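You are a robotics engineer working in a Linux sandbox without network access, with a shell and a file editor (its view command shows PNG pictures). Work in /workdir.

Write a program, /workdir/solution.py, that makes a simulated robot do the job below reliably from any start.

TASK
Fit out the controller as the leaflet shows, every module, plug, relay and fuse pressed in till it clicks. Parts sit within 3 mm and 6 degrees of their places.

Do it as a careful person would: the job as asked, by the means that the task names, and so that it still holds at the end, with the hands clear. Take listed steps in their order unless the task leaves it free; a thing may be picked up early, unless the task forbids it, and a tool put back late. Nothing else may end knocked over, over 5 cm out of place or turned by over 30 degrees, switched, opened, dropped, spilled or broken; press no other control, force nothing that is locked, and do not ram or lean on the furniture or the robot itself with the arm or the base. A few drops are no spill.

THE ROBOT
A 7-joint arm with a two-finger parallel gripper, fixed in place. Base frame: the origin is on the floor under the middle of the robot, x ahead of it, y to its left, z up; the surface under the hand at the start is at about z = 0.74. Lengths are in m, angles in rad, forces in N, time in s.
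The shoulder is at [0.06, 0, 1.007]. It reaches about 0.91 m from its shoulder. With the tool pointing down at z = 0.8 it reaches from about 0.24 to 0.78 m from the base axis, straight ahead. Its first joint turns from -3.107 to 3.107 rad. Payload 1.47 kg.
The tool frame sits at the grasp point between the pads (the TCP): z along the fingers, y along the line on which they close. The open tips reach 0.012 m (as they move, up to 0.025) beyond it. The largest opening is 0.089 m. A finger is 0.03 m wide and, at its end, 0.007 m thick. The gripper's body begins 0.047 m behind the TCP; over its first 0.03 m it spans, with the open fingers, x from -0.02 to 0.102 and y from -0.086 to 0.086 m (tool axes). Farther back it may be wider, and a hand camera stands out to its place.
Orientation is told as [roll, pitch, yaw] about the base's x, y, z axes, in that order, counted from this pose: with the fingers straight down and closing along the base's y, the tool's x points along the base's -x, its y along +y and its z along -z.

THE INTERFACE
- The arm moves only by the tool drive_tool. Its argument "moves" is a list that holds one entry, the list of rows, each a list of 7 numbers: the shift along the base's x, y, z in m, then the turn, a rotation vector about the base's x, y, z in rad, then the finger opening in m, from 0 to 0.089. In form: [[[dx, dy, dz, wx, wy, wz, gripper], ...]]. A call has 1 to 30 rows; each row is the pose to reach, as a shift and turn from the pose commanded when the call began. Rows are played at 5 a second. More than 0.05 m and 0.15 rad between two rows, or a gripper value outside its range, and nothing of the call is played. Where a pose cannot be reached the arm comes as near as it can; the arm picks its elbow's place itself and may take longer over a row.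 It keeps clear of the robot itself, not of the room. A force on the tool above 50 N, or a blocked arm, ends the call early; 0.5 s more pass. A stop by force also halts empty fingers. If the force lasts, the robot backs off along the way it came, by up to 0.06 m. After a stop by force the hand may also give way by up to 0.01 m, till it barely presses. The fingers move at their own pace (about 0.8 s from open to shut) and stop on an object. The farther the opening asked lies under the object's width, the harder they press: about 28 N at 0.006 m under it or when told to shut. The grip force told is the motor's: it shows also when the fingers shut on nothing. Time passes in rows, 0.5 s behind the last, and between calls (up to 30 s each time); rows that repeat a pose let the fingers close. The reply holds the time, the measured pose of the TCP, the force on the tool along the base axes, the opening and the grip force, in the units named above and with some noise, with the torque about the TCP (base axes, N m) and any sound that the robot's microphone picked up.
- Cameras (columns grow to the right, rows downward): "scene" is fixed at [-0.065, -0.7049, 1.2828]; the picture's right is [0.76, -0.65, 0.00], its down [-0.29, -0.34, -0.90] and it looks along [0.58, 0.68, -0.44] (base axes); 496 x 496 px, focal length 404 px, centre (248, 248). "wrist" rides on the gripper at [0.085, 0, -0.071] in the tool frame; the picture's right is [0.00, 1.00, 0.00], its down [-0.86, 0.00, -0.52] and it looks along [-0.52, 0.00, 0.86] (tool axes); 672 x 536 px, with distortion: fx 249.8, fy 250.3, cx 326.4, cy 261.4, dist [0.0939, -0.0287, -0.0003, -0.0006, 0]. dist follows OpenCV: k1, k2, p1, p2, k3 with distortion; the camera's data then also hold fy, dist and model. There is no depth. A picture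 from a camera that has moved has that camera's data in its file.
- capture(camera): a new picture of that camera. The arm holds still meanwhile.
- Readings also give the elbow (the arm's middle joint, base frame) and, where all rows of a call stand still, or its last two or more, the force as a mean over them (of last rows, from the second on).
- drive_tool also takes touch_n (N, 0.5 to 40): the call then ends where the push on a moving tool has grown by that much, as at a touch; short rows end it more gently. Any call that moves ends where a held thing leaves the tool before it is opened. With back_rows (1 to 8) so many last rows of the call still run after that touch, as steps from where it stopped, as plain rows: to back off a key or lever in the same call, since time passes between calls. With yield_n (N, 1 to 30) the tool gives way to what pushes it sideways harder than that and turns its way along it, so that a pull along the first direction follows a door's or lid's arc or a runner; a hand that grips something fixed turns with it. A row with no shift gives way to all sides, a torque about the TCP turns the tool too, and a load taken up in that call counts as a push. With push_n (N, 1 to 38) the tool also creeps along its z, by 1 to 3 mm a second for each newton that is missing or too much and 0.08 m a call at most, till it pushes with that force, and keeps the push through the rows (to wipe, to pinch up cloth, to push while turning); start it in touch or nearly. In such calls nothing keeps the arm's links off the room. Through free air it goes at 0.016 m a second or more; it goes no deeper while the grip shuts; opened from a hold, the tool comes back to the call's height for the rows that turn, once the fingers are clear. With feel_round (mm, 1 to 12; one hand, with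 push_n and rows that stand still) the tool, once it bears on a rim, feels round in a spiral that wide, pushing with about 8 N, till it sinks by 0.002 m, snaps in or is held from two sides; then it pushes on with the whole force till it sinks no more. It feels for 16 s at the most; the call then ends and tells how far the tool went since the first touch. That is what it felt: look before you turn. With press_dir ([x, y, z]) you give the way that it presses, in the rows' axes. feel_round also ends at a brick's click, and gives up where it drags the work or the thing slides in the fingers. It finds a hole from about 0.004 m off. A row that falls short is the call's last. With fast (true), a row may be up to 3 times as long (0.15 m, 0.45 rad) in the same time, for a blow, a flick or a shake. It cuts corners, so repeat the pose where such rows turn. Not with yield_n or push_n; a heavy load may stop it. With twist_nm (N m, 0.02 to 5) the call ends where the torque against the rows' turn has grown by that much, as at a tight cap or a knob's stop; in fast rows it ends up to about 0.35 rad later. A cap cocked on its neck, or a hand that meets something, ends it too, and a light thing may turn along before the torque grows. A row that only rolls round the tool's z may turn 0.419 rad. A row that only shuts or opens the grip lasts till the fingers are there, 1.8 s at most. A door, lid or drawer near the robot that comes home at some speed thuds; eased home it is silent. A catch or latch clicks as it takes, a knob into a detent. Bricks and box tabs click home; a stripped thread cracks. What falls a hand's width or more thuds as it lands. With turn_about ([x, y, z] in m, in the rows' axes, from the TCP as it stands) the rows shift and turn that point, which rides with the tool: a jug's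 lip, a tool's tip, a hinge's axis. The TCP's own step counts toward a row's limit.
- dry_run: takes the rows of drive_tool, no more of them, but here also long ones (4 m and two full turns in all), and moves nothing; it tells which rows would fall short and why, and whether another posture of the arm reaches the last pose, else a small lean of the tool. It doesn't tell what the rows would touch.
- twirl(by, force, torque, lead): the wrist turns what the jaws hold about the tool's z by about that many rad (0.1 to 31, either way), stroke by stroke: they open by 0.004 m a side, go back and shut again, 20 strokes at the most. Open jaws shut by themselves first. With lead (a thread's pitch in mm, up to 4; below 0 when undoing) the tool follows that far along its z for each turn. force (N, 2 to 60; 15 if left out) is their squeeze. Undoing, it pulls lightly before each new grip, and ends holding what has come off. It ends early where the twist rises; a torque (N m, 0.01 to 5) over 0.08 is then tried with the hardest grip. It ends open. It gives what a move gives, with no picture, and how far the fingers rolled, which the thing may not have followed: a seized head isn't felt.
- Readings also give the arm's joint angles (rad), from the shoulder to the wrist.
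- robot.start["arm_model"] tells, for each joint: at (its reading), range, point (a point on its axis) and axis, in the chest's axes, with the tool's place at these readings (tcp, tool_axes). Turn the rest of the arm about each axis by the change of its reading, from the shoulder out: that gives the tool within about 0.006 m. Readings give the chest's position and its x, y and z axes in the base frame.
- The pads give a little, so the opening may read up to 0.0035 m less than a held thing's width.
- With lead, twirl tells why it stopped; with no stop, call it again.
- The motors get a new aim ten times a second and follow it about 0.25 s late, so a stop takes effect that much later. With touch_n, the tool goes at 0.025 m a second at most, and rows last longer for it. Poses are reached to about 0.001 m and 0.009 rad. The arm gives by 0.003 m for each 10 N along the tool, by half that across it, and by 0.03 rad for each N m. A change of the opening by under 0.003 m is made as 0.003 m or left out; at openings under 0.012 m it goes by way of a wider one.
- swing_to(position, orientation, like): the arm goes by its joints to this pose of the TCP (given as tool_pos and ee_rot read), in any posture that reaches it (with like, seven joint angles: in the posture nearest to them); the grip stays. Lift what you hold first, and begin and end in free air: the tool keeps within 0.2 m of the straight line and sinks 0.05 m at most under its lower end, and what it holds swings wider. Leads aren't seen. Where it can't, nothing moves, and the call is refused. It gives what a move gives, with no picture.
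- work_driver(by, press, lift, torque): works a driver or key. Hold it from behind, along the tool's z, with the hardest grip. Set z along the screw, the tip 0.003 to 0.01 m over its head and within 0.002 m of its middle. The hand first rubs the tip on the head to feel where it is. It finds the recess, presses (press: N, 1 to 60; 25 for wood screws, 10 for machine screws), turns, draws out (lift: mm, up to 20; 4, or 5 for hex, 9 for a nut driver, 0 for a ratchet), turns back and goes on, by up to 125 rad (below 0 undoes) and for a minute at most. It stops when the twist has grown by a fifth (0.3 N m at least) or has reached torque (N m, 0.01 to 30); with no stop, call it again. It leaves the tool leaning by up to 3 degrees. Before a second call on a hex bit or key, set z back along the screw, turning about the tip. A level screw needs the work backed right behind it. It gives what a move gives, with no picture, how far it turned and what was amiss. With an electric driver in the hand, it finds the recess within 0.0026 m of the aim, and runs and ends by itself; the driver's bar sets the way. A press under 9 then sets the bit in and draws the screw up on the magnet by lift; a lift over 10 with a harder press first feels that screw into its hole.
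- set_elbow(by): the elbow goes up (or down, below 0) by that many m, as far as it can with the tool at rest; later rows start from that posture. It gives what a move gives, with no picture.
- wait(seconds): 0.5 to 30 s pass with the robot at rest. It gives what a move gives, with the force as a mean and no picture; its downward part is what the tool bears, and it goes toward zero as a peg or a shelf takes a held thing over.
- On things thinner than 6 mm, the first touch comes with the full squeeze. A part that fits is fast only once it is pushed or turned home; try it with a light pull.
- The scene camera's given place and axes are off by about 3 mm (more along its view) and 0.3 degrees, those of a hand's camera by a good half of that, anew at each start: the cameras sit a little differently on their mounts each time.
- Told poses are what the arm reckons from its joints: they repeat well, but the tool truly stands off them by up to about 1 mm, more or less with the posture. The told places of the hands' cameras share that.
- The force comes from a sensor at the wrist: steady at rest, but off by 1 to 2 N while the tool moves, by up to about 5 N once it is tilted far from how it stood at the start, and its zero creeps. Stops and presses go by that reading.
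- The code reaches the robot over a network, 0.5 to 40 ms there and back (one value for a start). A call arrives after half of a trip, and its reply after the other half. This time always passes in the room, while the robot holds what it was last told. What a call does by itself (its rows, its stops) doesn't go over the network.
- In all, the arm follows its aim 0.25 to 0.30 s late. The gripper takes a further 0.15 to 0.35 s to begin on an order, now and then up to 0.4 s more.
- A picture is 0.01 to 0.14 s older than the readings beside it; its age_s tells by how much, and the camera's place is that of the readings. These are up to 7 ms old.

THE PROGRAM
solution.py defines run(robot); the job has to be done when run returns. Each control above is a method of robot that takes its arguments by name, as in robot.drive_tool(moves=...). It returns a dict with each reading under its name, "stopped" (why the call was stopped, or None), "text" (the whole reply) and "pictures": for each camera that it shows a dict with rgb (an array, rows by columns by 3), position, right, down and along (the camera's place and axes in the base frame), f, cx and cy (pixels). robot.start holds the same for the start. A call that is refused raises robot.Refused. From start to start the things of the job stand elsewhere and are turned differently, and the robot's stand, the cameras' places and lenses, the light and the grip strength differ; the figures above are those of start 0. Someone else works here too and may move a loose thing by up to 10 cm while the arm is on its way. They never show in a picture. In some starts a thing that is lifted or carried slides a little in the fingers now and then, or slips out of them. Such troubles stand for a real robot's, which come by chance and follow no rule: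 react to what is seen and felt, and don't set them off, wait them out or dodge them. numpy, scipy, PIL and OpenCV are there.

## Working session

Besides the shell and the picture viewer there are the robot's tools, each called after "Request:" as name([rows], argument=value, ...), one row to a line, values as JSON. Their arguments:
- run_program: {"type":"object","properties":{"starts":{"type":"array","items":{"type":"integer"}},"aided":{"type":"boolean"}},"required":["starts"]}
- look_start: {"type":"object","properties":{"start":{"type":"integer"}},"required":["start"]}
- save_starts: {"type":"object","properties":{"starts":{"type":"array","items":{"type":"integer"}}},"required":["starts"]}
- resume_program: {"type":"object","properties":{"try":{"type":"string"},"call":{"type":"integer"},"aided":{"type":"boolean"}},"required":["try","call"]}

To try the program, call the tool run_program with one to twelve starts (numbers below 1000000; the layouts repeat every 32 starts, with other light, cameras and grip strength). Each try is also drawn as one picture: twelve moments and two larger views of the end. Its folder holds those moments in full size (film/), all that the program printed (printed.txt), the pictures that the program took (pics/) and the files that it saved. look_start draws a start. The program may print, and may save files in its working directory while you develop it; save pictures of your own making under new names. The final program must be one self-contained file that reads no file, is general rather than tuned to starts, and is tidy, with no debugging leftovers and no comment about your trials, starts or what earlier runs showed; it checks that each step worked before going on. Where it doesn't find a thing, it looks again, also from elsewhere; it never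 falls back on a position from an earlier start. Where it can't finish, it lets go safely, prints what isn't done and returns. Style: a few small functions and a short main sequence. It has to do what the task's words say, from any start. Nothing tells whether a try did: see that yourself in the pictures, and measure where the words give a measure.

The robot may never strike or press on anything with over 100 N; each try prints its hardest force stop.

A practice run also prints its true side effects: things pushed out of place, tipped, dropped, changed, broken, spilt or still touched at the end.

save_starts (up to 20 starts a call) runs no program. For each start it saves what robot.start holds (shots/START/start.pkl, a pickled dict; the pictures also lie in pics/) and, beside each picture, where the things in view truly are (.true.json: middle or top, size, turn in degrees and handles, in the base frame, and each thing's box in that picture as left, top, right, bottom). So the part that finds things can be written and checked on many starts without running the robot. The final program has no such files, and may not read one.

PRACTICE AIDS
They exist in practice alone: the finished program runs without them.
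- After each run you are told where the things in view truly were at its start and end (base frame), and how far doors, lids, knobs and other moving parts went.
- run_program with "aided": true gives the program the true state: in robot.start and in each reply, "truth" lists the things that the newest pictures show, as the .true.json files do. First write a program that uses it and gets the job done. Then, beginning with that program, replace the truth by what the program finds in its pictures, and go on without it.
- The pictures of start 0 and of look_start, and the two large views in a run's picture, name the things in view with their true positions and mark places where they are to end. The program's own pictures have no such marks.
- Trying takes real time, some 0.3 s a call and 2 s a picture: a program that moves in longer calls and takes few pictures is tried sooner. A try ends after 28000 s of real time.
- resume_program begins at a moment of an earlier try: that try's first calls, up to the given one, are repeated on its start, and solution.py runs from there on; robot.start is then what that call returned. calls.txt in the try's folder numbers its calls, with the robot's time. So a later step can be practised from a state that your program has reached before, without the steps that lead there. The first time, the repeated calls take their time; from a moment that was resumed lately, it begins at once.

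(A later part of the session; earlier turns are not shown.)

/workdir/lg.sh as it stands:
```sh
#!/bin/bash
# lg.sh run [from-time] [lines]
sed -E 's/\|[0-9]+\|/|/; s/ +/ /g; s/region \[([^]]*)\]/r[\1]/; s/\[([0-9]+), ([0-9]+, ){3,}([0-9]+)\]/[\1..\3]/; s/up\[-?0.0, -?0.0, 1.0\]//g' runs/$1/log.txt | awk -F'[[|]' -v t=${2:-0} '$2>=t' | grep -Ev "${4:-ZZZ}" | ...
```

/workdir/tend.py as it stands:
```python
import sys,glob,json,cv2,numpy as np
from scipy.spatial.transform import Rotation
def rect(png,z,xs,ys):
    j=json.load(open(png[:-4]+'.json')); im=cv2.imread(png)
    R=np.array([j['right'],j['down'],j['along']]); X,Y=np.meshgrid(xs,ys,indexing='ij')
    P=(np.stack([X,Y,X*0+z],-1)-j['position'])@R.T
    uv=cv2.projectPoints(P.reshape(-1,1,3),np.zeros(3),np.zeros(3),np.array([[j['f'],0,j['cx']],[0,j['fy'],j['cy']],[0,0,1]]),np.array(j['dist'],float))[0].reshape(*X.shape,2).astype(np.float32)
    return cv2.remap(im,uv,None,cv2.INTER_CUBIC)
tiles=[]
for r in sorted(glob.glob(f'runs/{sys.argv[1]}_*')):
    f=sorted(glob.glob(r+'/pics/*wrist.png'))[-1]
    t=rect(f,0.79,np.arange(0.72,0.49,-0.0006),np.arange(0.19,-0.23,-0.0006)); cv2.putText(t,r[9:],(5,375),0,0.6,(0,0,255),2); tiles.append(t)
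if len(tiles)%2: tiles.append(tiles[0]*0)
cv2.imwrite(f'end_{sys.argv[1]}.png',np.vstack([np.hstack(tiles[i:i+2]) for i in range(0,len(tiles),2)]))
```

Request:
run_program(starts=[199,200,201,202,203,204,205,206,207,208], aided=true)

```text
start 199: the program ran to its end; ended at 1141 s after 708 calls; force stops 0; side effects: none; picture: runs/046_start199/film.png
truly, at the start (base frame, m): grey power module middle [0.767, 0.405, 0.771], turned -73.0 degrees; orange supply plug middle [0.617, -0.255, 0.753], turned -91.0 degrees; black processor module middle [0.695, -0.27, 0.771], turned -84.0 degrees; purple memory key middle [0.512, 0.408, 0.753], turned -90.0 degrees; blue input module middle [0.67, 0.306, 0.771], turned -117.0 degrees; blue terminal plug middle [0.546, 0.306, 0.753], turned -89.0 degrees; red output module middle [0.752, -0.425, 0.771], turned -73.0 degrees; red terminal plug middle [0.522, -0.26, 0.753], turned -109.0 degrees; yellow analogue module middle [0.717, -0.341, 0.771], turned -104.0 degrees; yellow terminal plug middle [0.462, -0.319, 0.753], turned -107.0 degrees; green bus module middle [0.694, 0.217, 0.771], turned -61.0 degrees; green terminal plug middle [0.527, 0.2, 0.753], turned -70.0 degrees; plug-in relay middle [0.459, 0.394, 0.758], turned -101.0 degrees; plug-in relay middle [0.467, -0.146, 0.758], turned -63.0 degrees; plug-in relay middle [0.451, 0.176, 0.758], turned -122.0 degrees; plug-in relay middle [0.468, -0.251, 0.758], turned -119.0 degrees
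truly, at the end (base frame, m): grey power module middle [0.646, 0.116, 0.787], turned -90.0 degrees; orange supply plug middle [0.628, 0.116, 0.825], turned -90.0 degrees; black processor module middle [0.646, 0.048, 0.787], turned -90.0 degrees; purple memory key middle [0.628, 0.048, 0.825], turned -90.0 degrees; blue input module middle [0.646, -0.01, 0.787], turned -90.0 degrees; blue terminal plug middle [0.628, -0.01, 0.825], turned -90.0 degrees; red output module middle [0.646, -0.062, 0.787], turned -90.0 degrees; red terminal plug middle [0.628, -0.062, 0.825], turned -90.0 degrees; yellow analogue module middle [0.646, -0.114, 0.787], turned -90.0 degrees; yellow terminal plug middle [0.628, -0.114, 0.825], turned -90.0 degrees; green bus module middle [0.646, -0.166, 0.787], turned -90.0 degrees; green terminal plug middle [0.628, -0.166, 0.825], turned -90.0 degrees; plug-in relay middle [0.539, -0.052, 0.776], turned -90.0 degrees; plug-in relay middle [0.539, 0.04, 0.776], turned -90.0 degrees; plug-in relay middle [0.539, 0.132, 0.776], turned -90.0 degrees; plug-in relay middle [0.539, -0.006, 0.776], turned -90.0 degrees
yellow plug: things are not where they were
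All parts are fitted.

start 200: the program ran to its end; ended at 1347 s after 783 calls; force stops 0; side effects: none; picture: runs/046_start200/film.png
truly, at the start (base frame, m): grey power module middle [0.702, 0.369, 0.771], turned -88.0 degrees; orange supply plug middle [0.555, -0.245, 0.753], turned -93.0 degrees; black processor module middle [0.758, -0.266, 0.771], turned -56.0 degrees; purple memory key middle [0.497, 0.421, 0.753], turned -116.0 degrees; blue input module middle [0.674, 0.294, 0.771], turned -102.0 degrees; blue terminal plug middle [0.464, 0.248, 0.753], turned -67.0 degrees; red output module middle [0.781, -0.428, 0.771], turned -49.0 degrees; red terminal plug middle [0.637, -0.418, 0.753], turned -84.0 degrees; yellow analogue module middle [0.675, -0.356, 0.771], turned -71.0 degrees; yellow terminal plug middle [0.46, -0.2, 0.753], turned -119.0 degrees; green bus module middle [0.653, 0.194, 0.771], turned -79.0 degrees; green terminal plug middle [0.574, 0.261, 0.753], turned -52.0 degrees; plug-in relay middle [0.45, 0.341, 0.758], turned -57.0 degrees; plug-in relay middle [0.466, -0.271, 0.758], turned -116.0 degrees; plug-in relay middle [0.471, 0.18, 0.758], turned -48.0 degrees; plug-in relay middle [0.395, -0.236, 0.758], turned -76.0 degrees
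truly, at the end (base frame, m): grey power module middle [0.646, 0.116, 0.787], turned -90.0 degrees; orange supply plug middle [0.628, 0.116, 0.825], turned -90.0 degrees; black processor module middle [0.646, 0.048, 0.787], turned -90.0 degrees; purple memory key middle [0.628, 0.048, 0.825], turned -90.0 degrees; blue input module middle [0.646, -0.01, 0.787], turned -90.0 degrees; blue terminal plug middle [0.628, -0.01, 0.825], turned -89.0 degrees; red output module middle [0.646, -0.062, 0.787], turned -90.0 degrees; red terminal plug middle [0.628, -0.062, 0.825], turned -90.0 degrees; yellow analogue module middle [0.646, -0.114, 0.787], turned -90.0 degrees; yellow terminal plug middle [0.628, -0.114, 0.825], turned -89.0 degrees; green bus module middle [0.646, -0.166, 0.787], turned -90.0 degrees; green terminal plug middle [0.628, -0.166, 0.825], turned -90.0 degrees; plug-in relay middle [0.539, -0.052, 0.776], turned -90.0 degrees; plug-in relay middle [0.539, -0.006, 0.776], turned -90.0 degrees; plug-in relay middle [0.539, 0.132, 0.776], turned -90.0 degrees; plug-in relay middle [0.539, 0.04, 0.776], turned -90.0 degrees
analogue module: it slipped out of the fingers
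All parts are fitted.

start 201: the program ran to its end; ended at 1511 s after 904 calls; force stops 0; side effects: none; picture: runs/046_start201/film.png
truly, at the start (base frame, m): grey power module middle [0.705, 0.402, 0.771], turned -114.0 degrees; orange supply plug middle [0.466, -0.188, 0.753], turned -112.0 degrees; black processor module middle [0.715, -0.254, 0.771], turned -84.0 degrees; purple memory key middle [0.486, 0.414, 0.753], turned -100.0 degrees; blue input module middle [0.711, 0.292, 0.771], turned -85.0 degrees; blue terminal plug middle [0.533, 0.292, 0.753], turned -74.0 degrees; red output module middle [0.782, -0.409, 0.771], turned -92.0 degrees; red terminal plug middle [0.452, -0.391, 0.753], turned -127.0 degrees; yellow analogue module middle [0.747, -0.336, 0.771], turned -88.0 degrees; yellow terminal plug middle [0.653, -0.306, 0.753], turned -86.0 degrees; green bus module middle [0.722, 0.194, 0.771], turned -77.0 degrees; green terminal plug middle [0.492, 0.218, 0.753], turned -121.0 degrees; plug-in relay middle [0.393, 0.264, 0.758], turned -105.0 degrees; plug-in relay middle [0.478, -0.282, 0.758], turned -77.0 degrees; plug-in relay middle [0.639, 0.235, 0.758], turned -111.0 degrees; plug-in relay middle [0.374, -0.314, 0.758], turned -58.0 degrees
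truly, at the end (base frame, m): grey power module middle [0.646, 0.116, 0.787], turned -90.0 degrees; orange supply plug middle [0.628, 0.116, 0.825], turned -90.0 degrees; black processor module middle [0.645, 0.048, 0.787], turned -90.0 degrees; purple memory key middle [0.628, 0.048, 0.825], turned -90.0 degrees; blue input module middle [0.646, -0.01, 0.787], turned -90.0 degrees; blue terminal plug middle [0.628, -0.01, 0.825], turned -90.0 degrees; red output module middle [0.646, -0.062, 0.787], turned -90.0 degrees; red terminal plug middle [0.628, -0.062, 0.825], turned -90.0 degrees; yellow analogue module middle [0.646, -0.114, 0.787], turned -90.0 degrees; yellow terminal plug middle [0.628, -0.114, 0.825], turned -90.0 degrees; green bus module middle [0.646, -0.166, 0.787], turned -90.0 degrees; green terminal plug middle [0.628, -0.166, 0.825], turned -90.0 degrees; plug-in relay middle [0.539, 0.04, 0.776], turned -90.0 degrees; plug-in relay middle [0.539, -0.006, 0.776], turned -90.0 degrees; plug-in relay middle [0.539, 0.086, 0.776], turned -90.0 degrees; plug-in relay middle [0.539, -0.052, 0.776], turned -89.0 degrees
2 A fuse: it slipped out of the fingers
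4 A fuse: it slipped out of the fingers
All parts are fitted.

start 202: the program ran to its end; ended at 1092 s after 677 calls; force stops 0; side effects: none; picture: runs/046_start202/film.png
truly, at the start (base frame, m): grey power module middle [0.609, 0.46, 0.771], turned -96.0 degrees; orange supply plug middle [0.613, -0.222, 0.753], turned -82.0 degrees; black processor module middle [0.733, -0.28, 0.771], turned -78.0 degrees; purple memory key middle [0.619, 0.349, 0.753], turned -81.0 degrees; blue input module middle [0.717, 0.291, 0.771], turned -85.0 degrees; blue terminal plug middle [0.532, 0.277, 0.753], turned -120.0 degrees; red output module middle [0.673, -0.449, 0.771], turned -52.0 degrees; red terminal plug middle [0.666, -0.345, 0.753], turned -111.0 degrees; yellow analogue module middle [0.797, -0.349, 0.771], turned -95.0 degrees; yellow terminal plug middle [0.543, -0.225, 0.753], turned -109.0 degrees; green bus module middle [0.692, 0.187, 0.771], turned -88.0 degrees; green terminal plug middle [0.567, 0.18, 0.753], turned -92.0 degrees; plug-in relay middle [0.437, 0.272, 0.758], turned -84.0 degrees; plug-in relay middle [0.421, -0.282, 0.758], turned -111.0 degrees; plug-in relay middle [0.441, 0.21, 0.758], turned -100.0 degrees; plug-in relay middle [0.466, -0.341, 0.758], turned -126.0 degrees
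truly, at the end (base frame, m): grey power module middle [0.646, 0.116, 0.787], turned -90.0 degrees; orange supply plug middle [0.628, 0.116, 0.825], turned -90.0 degrees; black processor module middle [0.646, 0.048, 0.787], turned -90.0 degrees; purple memory key middle [0.628, 0.048, 0.825], turned -90.0 degrees; blue input module middle [0.646, -0.01, 0.787], turned -90.0 degrees; blue terminal plug middle [0.628, -0.01, 0.825], turned -90.0 degrees; red output module middle [0.646, -0.062, 0.787], turned -90.0 degrees; red terminal plug middle [0.628, -0.062, 0.825], turned -90.0 degrees; yellow analogue module middle [0.646, -0.114, 0.787], turned -90.0 degrees; yellow terminal plug middle [0.628, -0.114, 0.825], turned -90.0 degrees; green bus module middle [0.646, -0.166, 0.787], turned -90.0 degrees; green terminal plug middle [0.628, -0.166, 0.825], turned -90.0 degrees; plug-in relay middle [0.539, 0.04, 0.776], turned -90.0 degrees; plug-in relay middle [0.539, -0.006, 0.776], turned -90.0 degrees; plug-in relay middle [0.539, 0.132, 0.776], turned -90.0 degrees; plug-in relay middle [0.539, -0.052, 0.776], turned -90.0 degrees
All parts are fitted.

start 203: the program ran to its end; ended at 1182 s after 725 calls; force stops 0; side effects: none; picture: runs/046_start203/film.png
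truly, at the start (base frame, m): grey power module middle [0.726, 0.434, 0.771], turned -110.0 degrees; orange supply plug middle [0.603, -0.307, 0.753], turned -71.0 degrees; black processor module middle [0.782, -0.264, 0.771], turned -63.0 degrees; purple memory key middle [0.551, 0.28, 0.753], turned -116.0 degrees; blue input module middle [0.788, 0.306, 0.771], turned -121.0 degrees; blue terminal plug middle [0.606, 0.269, 0.753], turned -93.0 degrees; red output module middle [0.683, -0.45, 0.771], turned -67.0 degrees; red terminal plug middle [0.587, -0.367, 0.753], turned -103.0 degrees; yellow analogue module middle [0.68, -0.343, 0.771], turned -76.0 degrees; yellow terminal plug middle [0.657, -0.229, 0.753], turned -77.0 degrees; green bus module middle [0.669, 0.198, 0.771], turned -76.0 degrees; green terminal plug middle [0.536, 0.244, 0.753], turned -93.0 degrees; plug-in relay middle [0.624, 0.401, 0.758], turned -117.0 degrees; plug-in relay middle [0.507, -0.231, 0.758], turned -117.0 degrees; plug-in relay middle [0.378, 0.241, 0.758], turned -59.0 degrees; plug-in relay middle [0.423, -0.337, 0.758], turned -76.0 degrees
truly, at the end (base frame, m): grey power module middle [0.646, 0.116, 0.787], turned -90.0 degrees; orange supply plug middle [0.628, 0.116, 0.825], turned -90.0 degrees; black processor module middle [0.646, 0.048, 0.787], turned -90.0 degrees; purple memory key middle [0.628, 0.048, 0.825], turned -90.0 degrees; blue input module middle [0.646, -0.01, 0.787], turned -90.0 degrees; blue terminal plug middle [0.628, -0.01, 0.825], turned -90.0 degrees; red output module middle [0.646, -0.062, 0.787], turned -90.0 degrees; red terminal plug middle [0.628, -0.062, 0.825], turned -90.0 degrees; yellow analogue module middle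 [0.646, -0.114, 0.787], turned -90.0 degrees; yellow terminal plug middle [0.628, -0.114, 0.825], turned -90.0 degrees; green bus module middle [0.646, -0.166, 0.787], turned -90.0 degrees; green terminal plug middle [0.628, -0.166, 0.825], turned -90.0 degrees; plug-in relay middle [0.539, -0.052, 0.776], turned -90.0 degrees; plug-in relay middle [0.539, 0.04, 0.776], turned -90.0 degrees; plug-in relay middle [0.539, 0.086, 0.776], turned -90.0 degrees; plug-in relay middle [0.539, -0.006, 0.776], turned -90.0 degrees
yellow plug: the fingers did not shut on it squarely
All parts are fitted.

start 204: the program ran to its end; ended at 1439 s after 812 calls; force stops 0; side effects: none; picture: runs/046_start204/film.png
truly, at the start (base frame, m): grey power module middle [0.755, 0.391, 0.771], turned -75.0 degrees; orange supply plug middle [0.48, -0.142, 0.753], turned -61.0 degrees; black processor module middle [0.71, -0.228, 0.771], turned -68.0 degrees; purple memory key middle [0.554, 0.383, 0.753], turned -111.0 degrees; blue input module middle [0.801, 0.262, 0.771], turned -82.0 degrees; blue terminal plug middle [0.522, 0.241, 0.753], turned -69.0 degrees; red output module middle [0.715, -0.423, 0.771], turned -64.0 degrees; red terminal plug middle [0.522, -0.333, 0.753], turned -79.0 degrees; yellow analogue module middle [0.659, -0.341, 0.771], turned -100.0 degrees; yellow terminal plug middle [0.471, -0.221, 0.753], turned -79.0 degrees; green bus module middle [0.69, 0.222, 0.771], turned -88.0 degrees; green terminal plug middle [0.475, 0.123, 0.753], turned -117.0 degrees; plug-in relay middle [0.448, 0.259, 0.758], turned -130.0 degrees; plug-in relay middle [0.414, -0.178, 0.758], turned -58.0 degrees; plug-in relay middle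 [0.635, 0.288, 0.758], turned -51.0 degrees; plug-in relay middle [0.39, -0.256, 0.758], turned -116.0 degrees
truly, at the end (base frame, m): grey power module middle [0.646, 0.116, 0.787], turned -90.0 degrees; orange supply plug middle [0.628, 0.116, 0.825], turned -90.0 degrees; black processor module middle [0.646, 0.048, 0.787], turned -90.0 degrees; purple memory key middle [0.628, 0.048, 0.825], turned -90.0 degrees; blue input module middle [0.646, -0.01, 0.787], turned -90.0 degrees; blue terminal plug middle [0.628, -0.01, 0.825], turned -89.0 degrees; red output module middle [0.646, -0.062, 0.787], turned -90.0 degrees; red terminal plug middle [0.628, -0.062, 0.825], turned -90.0 degrees; yellow analogue module middle [0.646, -0.114, 0.787], turned -90.0 degrees; yellow terminal plug middle [0.628, -0.114, 0.825], turned -90.0 degrees; green bus module middle [0.646, -0.166, 0.787], turned -90.0 degrees; green terminal plug middle [0.628, -0.166, 0.825], turned -90.0 degrees; plug-in relay middle [0.539, 0.086, 0.776], turned -90.0 degrees; plug-in relay middle [0.539, 0.04, 0.776], turned -90.0 degrees; plug-in relay middle [0.539, -0.052, 0.776], turned -90.0 degrees; plug-in relay middle [0.539, -0.006, 0.776], turned -90.0 degrees
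processor module: it slipped out of the fingers
All parts are fitted.

start 205: the program ran to its end; ended at 1203 s after 722 calls; force stops 0; side effects: none; picture: runs/046_start205/film.png
truly, at the start (base frame, m): grey power module middle [0.761, 0.41, 0.771], turned -63.0 degrees; orange supply plug middle [0.522, -0.282, 0.753], turned -53.0 degrees; black processor module middle [0.72, -0.248, 0.771], turned -98.0 degrees; purple memory key middle [0.586, 0.342, 0.753], turned -58.0 degrees; blue input module middle [0.726, 0.316, 0.771], turned -116.0 degrees; blue terminal plug middle [0.499, 0.3, 0.753], turned -73.0 degrees; red output module middle [0.726, -0.423, 0.771], turned -108.0 degrees; red terminal plug middle [0.444, -0.364, 0.753], turned -132.0 degrees; yellow analogue module middle [0.686, -0.354, 0.771], turned -86.0 degrees; yellow terminal plug middle [0.44, -0.282, 0.753], turned -100.0 degrees; green bus module middle [0.67, 0.231, 0.771], turned -117.0 degrees; green terminal plug middle [0.492, 0.226, 0.753], turned -111.0 degrees; plug-in relay middle [0.639, 0.39, 0.758], turned -126.0 degrees; plug-in relay middle [0.642, -0.247, 0.758], turned -108.0 degrees; plug-in relay middle [0.4, 0.287, 0.758], turned -58.0 degrees; plug-in relay middle [0.505, -0.233, 0.758], turned -77.0 degrees
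truly, at the end (base frame, m): grey power module middle [0.646, 0.116, 0.787], turned -90.0 degrees; orange supply plug middle [0.628, 0.116, 0.825], turned -90.0 degrees; black processor module middle [0.646, 0.048, 0.787], turned -90.0 degrees; purple memory key middle [0.628, 0.048, 0.825], turned -90.0 degrees; blue input module middle [0.646, -0.01, 0.787], turned -90.0 degrees; blue terminal plug middle [0.628, -0.01, 0.825], turned -90.0 degrees; red output module middle [0.645, -0.062, 0.787], turned -90.0 degrees; red terminal plug middle [0.628, -0.062, 0.825], turned -90.0 degrees; yellow analogue module middle [0.646, -0.114, 0.787], turned -90.0 degrees; yellow terminal plug middle [0.628, -0.114, 0.825], turned -90.0 degrees; green bus module middle [0.646, -0.166, 0.787], turned -90.0 degrees; green terminal plug middle [0.628, -0.166, 0.825], turned -90.0 degrees; plug-in relay middle [0.539, -0.052, 0.776], turned -90.0 degrees; plug-in relay middle [0.539, -0.006, 0.776], turned -90.0 degrees; plug-in relay middle [0.539, 0.086, 0.776], turned -90.0 degrees; plug-in relay middle [0.539, 0.04, 0.776], turned -90.0 degrees
relay: things are not where they were
All parts are fitted.

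start 206: the program ran to its end; ended at 1215 s after 739 calls; force stops 0; side effects: none; picture: runs/046_start206/film.png
truly, at the start (base frame, m): grey power module middle [0.656, 0.419, 0.771], turned -56.0 degrees; orange supply plug middle [0.535, -0.257, 0.753], turned -91.0 degrees; black processor module middle [0.693, -0.256, 0.771], turned -93.0 degrees; purple memory key middle [0.455, 0.367, 0.753], turned -120.0 degrees; blue input module middle [0.669, 0.32, 0.771], turned -92.0 degrees; blue terminal plug middle [0.493, 0.19, 0.753], turned -122.0 degrees; red output module middle [0.717, -0.438, 0.771], turned -85.0 degrees; red terminal plug middle [0.465, -0.328, 0.753], turned -82.0 degrees; yellow analogue module middle [0.671, -0.333, 0.771], turned -88.0 degrees; yellow terminal plug middle [0.52, -0.331, 0.753], turned -57.0 degrees; green bus module middle [0.663, 0.246, 0.771], turned -63.0 degrees; green terminal plug middle [0.582, 0.21, 0.753], turned -80.0 degrees; plug-in relay middle [0.45, 0.411, 0.758], turned -120.0 degrees; plug-in relay middle [0.383, -0.205, 0.758], turned -54.0 degrees; plug-in relay middle [0.525, 0.332, 0.758], turned -86.0 degrees; plug-in relay middle [0.483, -0.246, 0.758], turned -69.0 degrees
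truly, at the end (base frame, m): grey power module middle [0.646, 0.116, 0.787], turned -90.0 degrees; orange supply plug middle [0.628, 0.116, 0.825], turned -90.0 degrees; black processor module middle [0.646, 0.048, 0.787], turned -90.0 degrees; purple memory key middle [0.628, 0.048, 0.825], turned -90.0 degrees; blue input module middle [0.646, -0.01, 0.787], turned -90.0 degrees; blue terminal plug middle [0.628, -0.01, 0.825], turned -90.0 degrees; red output module middle [0.646, -0.062, 0.787], turned -90.0 degrees; red terminal plug middle [0.628, -0.062, 0.825], turned -90.0 degrees; yellow analogue module middle [0.646, -0.114, 0.787], turned -90.0 degrees; yellow terminal plug middle [0.628, -0.114, 0.825], turned -90.0 degrees; green bus module middle [0.646, -0.166, 0.787], turned -90.0 degrees; green terminal plug middle [0.628, -0.166, 0.825], turned -90.0 degrees; plug-in relay middle [0.539, -0.052, 0.776], turned -90.0 degrees; plug-in relay middle [0.539, 0.04, 0.776], turned -90.0 degrees; plug-in relay middle [0.539, 0.086, 0.776], turned -90.0 degrees; plug-in relay middle [0.539, -0.006, 0.776], turned -90.0 degrees
relay: it slipped out of the fingers
All parts are fitted.

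start 207: the program ran to its end; ended at 1243 s after 711 calls; force stops 0; side effects: none; picture: runs/046_start207/film.png
truly, at the start (base frame, m): grey power module middle [0.693, 0.433, 0.771], turned -88.0 degrees; orange supply plug middle [0.698, -0.222, 0.753], turned -82.0 degrees; black processor module middle [0.682, -0.279, 0.771], turned -102.0 degrees; purple memory key middle [0.584, 0.402, 0.753], turned -65.0 degrees; blue input module middle [0.673, 0.349, 0.771], turned -61.0 degrees; blue terminal plug middle [0.572, 0.272, 0.753], turned -58.0 degrees; red output module middle [0.722, -0.435, 0.771], turned -57.0 degrees; red terminal plug middle [0.659, -0.373, 0.753], turned -95.0 degrees; yellow analogue module middle [0.793, -0.267, 0.771], turned -99.0 degrees; yellow terminal plug middle [0.593, -0.311, 0.753], turned -107.0 degrees; green bus module middle [0.654, 0.203, 0.771], turned -90.0 degrees; green terminal plug middle [0.485, 0.245, 0.753], turned -116.0 degrees; plug-in relay middle [0.406, 0.253, 0.758], turned -80.0 degrees; plug-in relay middle [0.514, -0.249, 0.758], turned -78.0 degrees; plug-in relay middle [0.474, 0.327, 0.758], turned -84.0 degrees; plug-in relay middle [0.427, -0.314, 0.758], turned -120.0 degrees
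truly, at the end (base frame, m): grey power module middle [0.646, 0.116, 0.787], turned -90.0 degrees; orange supply plug middle [0.628, 0.116, 0.825], turned -90.0 degrees; black processor module middle [0.646, 0.048, 0.787], turned -90.0 degrees; purple memory key middle [0.628, 0.048, 0.825], turned -90.0 degrees; blue input module middle [0.646, -0.01, 0.787], turned -90.0 degrees; blue terminal plug middle [0.628, -0.01, 0.825], turned -90.0 degrees; red output module middle [0.646, -0.062, 0.787], turned -90.0 degrees; red terminal plug middle [0.628, -0.062, 0.825], turned -90.0 degrees; yellow analogue module middle [0.646, -0.114, 0.787], turned -90.0 degrees; yellow terminal plug middle [0.628, -0.114, 0.825], turned -90.0 degrees; green bus module middle [0.646, -0.166, 0.787], turned -90.0 degrees; green terminal plug middle [0.628, -0.166, 0.825], turned -90.0 degrees; plug-in relay middle [0.539, 0.086, 0.776], turned -90.0 degrees; plug-in relay middle [0.539, 0.04, 0.776], turned -89.0 degrees; plug-in relay middle [0.539, -0.052, 0.776], turned -90.0 degrees; plug-in relay middle [0.539, -0.006, 0.776], turned -90.0 degrees
All parts are fitted.

start 208: the program ran to its end; ended at 1495 s after 902 calls; force stops 0; side effects: none; picture: runs/046_start208/film.png
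truly, at the start (base frame, m): grey power module middle [0.655, 0.419, 0.771], turned -89.0 degrees; orange supply plug middle [0.48, -0.139, 0.753], turned -84.0 degrees; black processor module middle [0.652, -0.237, 0.771], turned -101.0 degrees; purple memory key middle [0.462, 0.295, 0.753], turned -65.0 degrees; blue input module middle [0.7, 0.317, 0.771], turned -103.0 degrees; blue terminal plug middle [0.484, 0.198, 0.753], turned -121.0 degrees; red output module middle [0.726, -0.46, 0.771], turned -117.0 degrees; red terminal plug middle [0.471, -0.335, 0.753], turned -72.0 degrees; yellow analogue module middle [0.693, -0.331, 0.771], turned -82.0 degrees; yellow terminal plug middle [0.459, -0.206, 0.753], turned -113.0 degrees; green bus module middle [0.675, 0.216, 0.771], turned -93.0 degrees; green terminal plug middle [0.574, 0.238, 0.753], turned -108.0 degrees; plug-in relay middle [0.47, 0.357, 0.758], turned -85.0 degrees; plug-in relay middle [0.429, -0.274, 0.758], turned -72.0 degrees; plug-in relay middle [0.522, 0.315, 0.758], turned -107.0 degrees; plug-in relay middle [0.523, -0.323, 0.758], turned -75.0 degrees
truly, at the end (base frame, m): grey power module middle [0.646, 0.116, 0.787], turned -90.0 degrees; orange supply plug middle [0.628, 0.116, 0.825], turned -90.0 degrees; black processor module middle [0.646, 0.048, 0.787], turned -90.0 degrees; purple memory key middle [0.628, 0.048, 0.825], turned -90.0 degrees; blue input module middle [0.646, -0.01, 0.787], turned -90.0 degrees; blue terminal plug middle [0.628, -0.01, 0.825], turned -90.0 degrees; red output module middle [0.646, -0.062, 0.787], turned -90.0 degrees; red terminal plug middle [0.628, -0.062, 0.825], turned -90.0 degrees; yellow analogue module middle [0.646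, -0.114, 0.787], turned -90.0 degrees; yellow terminal plug middle [0.628, -0.114, 0.825], turned -90.0 degrees; green bus module middle [0.646, -0.166, 0.787], turned -90.0 degrees; green terminal plug middle [0.628, -0.166, 0.825], turned -90.0 degrees; plug-in relay middle [0.539, 0.04, 0.776], turned -90.0 degrees; plug-in relay middle [0.539, -0.006, 0.776], turned -90.0 degrees; plug-in relay middle [0.539, 0.086, 0.776], turned -89.0 degrees; plug-in relay middle [0.539, -0.052, 0.776], turned -90.0 degrees
input module: things are not where they were
input module: the hand did not get where it should
yellow plug: the fingers did not shut on it squarely
relay: it slipped out of the fingers
All parts are fitted.
```

```bash
cd /workdir; grep -H "UNSEATED\|REFUSED\|CHECK.*\['" runs/046_*/log.txt | cut -c1-220; echo ---; grep -B7 -A3 "did not get where\|did not shut" runs/046_start208/log.txt runs/046_start203/log.txt -h | sed -E 's/\|[0-9]+\|/|/; s/ +/ /g' | cut -c1-190; python3 tend.py 046 | tail -2
```

```text
runs/046_start203/log.txt:[92|131|p20]    REFUSED it found no way there; nothing moved [0.78, 1.18, -0.12, 0.82, -0.77, 0.9, 1.52] [0.42, 0.39, -0.32, 1.99, -2.22, 0.01, 2.4]
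runs/046_start203/log.txt:[96|134|p20]    REFUSED it found no way there; nothing moved [0.41, -0.34, 0.01, 2.48, -0.01, 0.85, 0.06] [0.38, 0.34, -0.3, 2.04, -1.99, 0.0, 2.13]
runs/046_start203/log.txt:[98|137|p20]    REFUSED it found no way there; nothing moved [0.3, -0.52, 0.01, 2.36, -0.0, 1.16, 0.05] [0.24, 0.2, -0.15, 2.15, -1.44, 0.04, 1.53]
runs/046_start208/log.txt:[1154|969|p110]    REFUSED it found no way there; nothing moved [0.15, 0.25, 0.01, 2.11, 0.07, 1.21, 0.12] [-0.01, 0.51, 0.04, 2.15, 0.95, 1.38, -2.69]
---
[213|p29] refine relay [0.53, 0.91] moved [-0.2 0.1 0.1] ERR[ 0.4 -0.3 0.1] dyaw0 tilt0 
[213|p29] refine relay [0.46, 0.68] moved [ 0.2 -0.2 0.4] ERR[ 0.5 -0.3 0.4] dyaw-0 tilt0 
[213|p29] refine relay [0.5, 0.8] moved [-0.5 -0.2 -0. ] ERR[ -96.6 -151.2 -0. ] dyaw19 tilt0 
[213|p29] refine 2 A fuse [0.66, 0.54] moved [-0.1 0. -0.4] 
[213|p29] MOVE input module seat from [702.7 309. 767.2] yaw-10 up[0.0, 0.0, 1.0] axis 1 lean 5 twist 0.7 tip [ 0.5 0. -6. ]
[228|p30] refine bus module [0.89, 0.81] moved [-0.9 -0.4 -1.3] ERR[ 0.5 -0.8 -1.1] dyaw-2 tilt84 
[232|p30] drive fell short [-0.2 -0.1 41.1] [ 0.1 0.1 -0.1] [-0.6 -0.1 -0.3] stopped in row 1: th
[232|p30] PRINT input module: the hand did not get where it should
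[233|p30] EXAMINE input module lost
[249|p33] find input module [31, 32, 33] region [0.697, 0.309, 0.24] 0.74 [701.9 302.9 768. ] yaw-10 up[0.0, 0.0, 1.0] ERR[ 0.4 -0.4 0.5] dyaw0 tilt0
[249|p33] refine input module [0.64, 0.82] moved [0.3 0.1 0.1] ERR[ 0.7 -0.2 0.6] dyaw-0 tilt0 
--
[844|p79] press {'slant': 0.42} snaps 0 went [-0.4 0.2 -0.4] [1. 0.2 2.8]
[854|p79] drive fell short [-0.3 -0.2 3.3] [ 0.1 -0. -0. ] [-0.9 -0.1 0.6] stopped in row 30: t
[857|p79] press {'slant': 0.42} snaps 0 went [0. 0. 0.] [-0.6 -0.3 4.1]
[858|p79] MOVE yellow plug seat from [ 459.6 -205.8 753.2] yaw-23 up[0.0, 0.0, 1.0] axis 1 lean 0 twist -0.1 tip [-0. 0. -2.]
[864|p80] refine yellow plug [0.85, 0.87] moved [ 0.3 0.2 -0.2] ERR[0.9 0.3 0. ] dyaw-0 tilt0 
[864|p80] refine relay [0.59, 0.78] moved [-0. -0. -0.2] ERR[ 0.1 -0.3 -0. ] dyaw1 tilt0 
[870|p81] held (array([ 0.1, 0.3, -0. ]), [-0.43, -0.21], ' ERR[ 4. -52.4 0. ] dyaw2 tilt0')
[872|p81] PRINT yellow plug: the fingers did not shut on it squarely
[873|p81] EXAMINE yellow plug lost
[889|p84] find yellow plug [82, 83, 84] region [0.471, -0.205, 0.234] 0.84 [ 456.8 -153.5 753. ] yaw-26 up[0.0, 0.0, 1.0] ERR[ 0.8 -0.5 0. ] dyaw-0 tilt0
[889|p84] refine yellow plug [0.91, 0.79] moved [ 0. -0.1 0.2] ERR[ 0.8 -0.6 0.2] dyaw-1 tilt0 
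--
[659|p52] drive fell short [-0.1 -0.3 2.7] [ 0.1 0.1 -0.1] [-0.3 -0.2 0.3] stopped in row 13: t
[663|p52] press {'slant': 0.42} snaps 0 went [-0.4 0.1 -0.1] [ 0.5 -0.3 3.8]
[673|p52] drive fell short [ 0.1 -0.4 2.7] [ 0.1 0.2 -0.1] [-0.6 -0.1 0.9] stopped in row 30: t
[676|p52] press {'slant': 0.42} snaps 0 went [ 0.1 0. -0.1] [ 0.5 -0.2 3.9]
[678|p52] MOVE yellow plug seat from [ 658.3 -229.1 752.8] yaw14 up[0.0, 0.0, 1.0] axis 1 lean 0 twist -0.6 tip [0. 0. 6.]
[683|p53] refine yellow plug [0.86, 0.97] moved [ 0.2 -0.1 -0.2] ERR[ 1.6 -0.2 -0.3] dyaw1 tilt0 
[688|p54] held None
[690|p54] PRINT yellow plug: the fingers did not shut on it squarely
[691|p54] EXAMINE yellow plug lost
[710|p57] find yellow plug [55, 56, 57] region [0.659, -0.229, 0.258] 0.91 [ 726.9 -261.8 753. ] yaw4 up[0.0, 0.0, 1.0] ERR[ 0.9 -0.8 0. ] dyaw-1 tilt0
[710|p57] refine yellow plug [0.92, 0.9] moved [ 0.1 -0.1 -0.5] ERR[ 1. -0.9 -0.5] dyaw-0 tilt0 
```

```bash
cd /workdir && ./lg.sh 046_start208 160 60 "refine (relay|.*plug|.*fuse|memory)|press|fell short.*: t$" | head -50; ./lg.sh 046_start203 50 14 "refine (relay|.*plug|.*fuse|memory)|find"
```

```text
[189|p25] MOVE input module seat from [699.4 317.1 767.7] yaw-14  axis 1 lean 5 twist 0.7 tip [ 0.5 0. -6. ]
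[194|p26] refine bus module [0.36, 0.07] moved [ -4.2 -10.1 -0.4] ERR[14.3 18.2 14.1] dyaw-11 tilt84 DENIED
[194|p26] PRINT input module: things are not where they were
[196|p26] EXAMINE bus module lost
[213|p29] refine bus module [0.9, 0.86] moved [-0. -0. -0.3] ERR[ 1.4 -0.3 0.4] dyaw-2 tilt84 
[213|p29] refine bus module [0.9, 0.86] moved [-0.1 -0. -0. ] ERR[ 1.2 -0.3 0.7] dyaw-2 tilt84 
[213|p29] find bus module [27, 28, 29] r[0.674, 0.217, 0.255] 0.85 [657. 191.2 757. ] yaw-2 up[-0.0, 0.99, 0.13] ERR[ 1.4 -0.3 0.4] dyaw-2 tilt84
[213|p29] refine input module [0.47, 0.26] moved [ 3.3 -8.1 -0.5] ERR[ 2.2 7.8 -0.3] dyaw-1 tilt0 
[213|p29] refine bus module [0.9, 0.86] moved [-0. -0. -0.] ERR[ 1.4 -0.4 0.4] dyaw-2 tilt84 
[213|p29] MOVE input module seat from [702.7 309. 767.2] yaw-10  axis 1 lean 5 twist 0.7 tip [ 0.5 0. -6. ]
[228|p30] refine bus module [0.89, 0.81] moved [-0.9 -0.4 -1.3] ERR[ 0.5 -0.8 -1.1] dyaw-2 tilt84 
[232|p30] drive fell short [-0.2 -0.1 41.1] [ 0.1 0.1 -0.1] [-0.6 -0.1 -0.3] stopped in row 1: th
[232|p30] PRINT input module: the hand did not get where it should
[233|p30] EXAMINE input module lost
[249|p33] find input module [31, 32, 33] r[0.697, 0.309, 0.24] 0.74 [701.9 302.9 768. ] yaw-10  ERR[ 0.4 -0.4 0.5] dyaw0 tilt0
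[249|p33] refine input module [0.64, 0.82] moved [0.3 0.1 0.1] ERR[ 0.7 -0.2 0.6] dyaw-0 tilt0 
[249|p33] refine bus module [0.95, 0.85] moved [1. 0.8 1.8] ERR[1.5 0.1 0.7] dyaw-2 tilt84 
[249|p33] EXAMINE input module doubtful
[266|p36] find input module [34, 35, 36] r[0.702, 0.303, 0.045] 0.68 [701.3 302.8 768. ] yaw-10  ERR[-0.2 -0.5 0.5] dyaw0 tilt0
[266|p36] refine input module [0.59, 0.86] moved [0.8 0.1 0.3] ERR[ 0.6 -0.3 0.8] dyaw0 tilt0 
[266|p36] MOVE input module seat from [702.1 302.9 768.3] yaw-10  axis 1 lean 5 twist 0.6 tip [ 0.5 0. -6. ]
[272|p37] refine bus module [0.89, 0.8] moved [-0.6 -0.4 -1. ] ERR[ 0.9 -0.3 -0.3] dyaw-3 tilt84 
[277|p38] held (array([-0. , -0.1, 0. ]), [0.39, 0.48], ' ERR[0.6 0.5 0.8] dyaw-0 tilt0')
[277|p38] gripped 0.0281 28.1
[289|p38] drive fell short [-0.3 0.1 0.9] [-0. -0.2 -0.1] [ 0.3 0.1 -1.4] stopped in row 6: th
[289|p39] slide 1.0 [ 0.4 -0. -6.1] [0. 0.6 0. ] ERR[0.9 0.4 0.4] dyaw-0 tilt1
[291|p39] drive fell short [-0.3 0.2 9.6] [-0.2 -0.1 -0.1] [-0.2 -0.2 -1.4] stopped in row 5: th
[323|p39] MOVE output module seat from [ 725.3 -459.7 768. ] yaw-27  axis 1 lean 25 twist -0.2 tip [7.3 0. 3.4]
[334|p41] held (array([ 0.2, 0.4, -0. ]), [0.4, 0.6], ' ERR[0.8 0. 0.5] dyaw0 tilt0')
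[334|p41] gripped 0.0281 27.5
[339|p42] slide 1.0 [-0.3 -0. -0.3] [ 0. -0.3 0. ] ERR[0.4 0.1 0.3] dyaw-0 tilt0
[344|p42] drive fell short [0.2 0.2 8.3] [-0.1 0.3 0.1] [-0.5 0.8 -1. ] stopped in row 5: th
[381|p42] MOVE analogue module seat from [ 692. -331.7 767.5] yaw7  axis 1 lean 5 twist -0.6 tip [ 0.5 0. -6. ]
[391|p44] held (array([-0.1, 0.4, -0. ]), [0.44, 0.6], ' ERR[ 0.4 -0.1 -1. ] dyaw-0 tilt0')
[391|p44] gripped 0.0281 27.6
[395|p45] slide 1.0 [-0.1 0. -0.1] [ 0. -0. -0.] ERR[ 0.9 0.3 -0.8] dyaw0 tilt0
[399|p45] drive fell short [0.2 0.2 7.4] [-0.2 0.1 0.3] [-0.8 0. -0.1] stopped in row 6: th
[435|p45] EXAMINE bus module doubtful
[454|p48] refine bus module [0.9, 0.85] moved [-0.1 -0.1 -0.1] ERR[ 1.3 -0.3 0.2] dyaw-2 tilt84 
[454|p48] refine bus module [0.9, 0.85] moved [-0. -0.1 -0.1] ERR[ 1.2 -0.3 0.1] dyaw-2 tilt84 
[454|p48] refine bus module [0.9, 0.85] moved [0.3 0.1 0.3] ERR[ 1.3 -0.2 0.1] dyaw-2 tilt84 
[454|p48] find bus module [46, 47, 48] r[0.656, 0.191, 0.048] 0.84 [656.9 191.3 756.8] yaw-2 up[0.0, 0.99, 0.11] ERR[ 1.3 -0.3 0.2] dyaw-2 tilt84
[454|p48] refine bus module [0.9, 0.85] moved [ 0. -0.1 -0. ] ERR[ 1.3 -0.4 0.1] dyaw-2 tilt84 
[454|p48] MOVE bus module to [380. 460. 754.] yaw50 up[0.0, 1.0, 0.0] from [656.9 191.2 756.7] yaw-2 up[0.0, 0.99, 0.11] axis 0 lean 7 twist -1.2 tip [ 0. -8. 16.]
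[474|p49] refine bus module [0.88, 0.83] moved [-0.2 0. 0.1] ERR[ 1.1 -0.4 0.1] dyaw-2 tilt84 
[481|p50] held (array([ 0.3, 0.7, -0. ]), [0.63, 0.34], ' ERR[0.4 0.4 0.1] dyaw-1 tilt84')
[481|p50] gripped 0.0799 27.5
[486|p51] slide 1.0 [-0. 0. -0.1] [-0. 0.2 -0. ] ERR[ 0.2 0.1 -0.6] dyaw-19 tilt88
[492|p51] drive fell short [-0.2 0.3 4.8] [ 0.2 0.2 -0.1] [-0.7 -0.1 0.3] stopped in row 9: th
[494|p51] EXAMINE bus module doubtful
[56|p18] leaflet 1.47 [782.9 3.8 740.1] yaw-1 
[56|p18] MOVE power module seat from [726.5 434.8 768. ] yaw-20  axis 1 lean 45 twist 1.1 tip [11.3 0. 0. ]
[83|p19] refine power module [0.62, 0.88] moved [-0.8 0. 0.5] ERR[1.1 0.3 1. ] dyaw-0 tilt0 
[90|p20] held (array([-0.8, -0.7, 0. ]), [0.55, 0.76], ' ERR[0.3 0.6 1. ] dyaw0 tilt0')
[90|p20] gripped 0.048 27.7
[92|p20] REFUSED it found no way there; nothing moved [0.78, 1.18, -0.12, 0.82, -0.77, 0.9, 1.52] [0.42, 0.39, -0.32, 1.99, -2.22, 0.01, 2.4]
[92|p20] route 1 3 [[723.0, 436.0, 845.0], [421.0, 159.0, 950.0], [642.0, 116.0, 874.0]]
[96|p20] REFUSED it found no way there; nothing moved [0.41, -0.34, 0.01, 2.48, -0.01, 0.85, 0.06] [0.38, 0.34, -0.3, 2.04, -1.99, 0.0, 2.13]
[96|p20] route 2 3 [[421.0, 158.0, 990.0], [405.0, 112.0, 1040.0], [642.0, 116.0, 924.0]]
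[98|p20] REFUSED it found no way there; nothing moved [0.3, -0.52, 0.01, 2.36, -0.0, 1.16, 0.05] [0.24, 0.2, -0.15, 2.15, -1.44, 0.04, 1.53]
[98|p20] route 3 4 [[405.0, 111.0, 1101.0], [530.0, 146.0, 950.0], [541.0, 98.0, 950.0], [642.0, 116.0, 1014.0]]
[104|p21] slide 1.0 [-0.1 0. -0.2] [ 0. -0.2 -0. ] ERR[0.7 0.4 0.9] dyaw0 tilt0
[115|p21] drive fell short [-0.1 0.6 8.1] [-0.1 0.3 -0.1] [-0.1 -0.4 -3.7] stopped in row 5: th
[123|p21] press {'feel_round': 3.0} snaps 0 went [-4.7 -0.3 -6.1] [-0.9 -0.4 -1.3]
```

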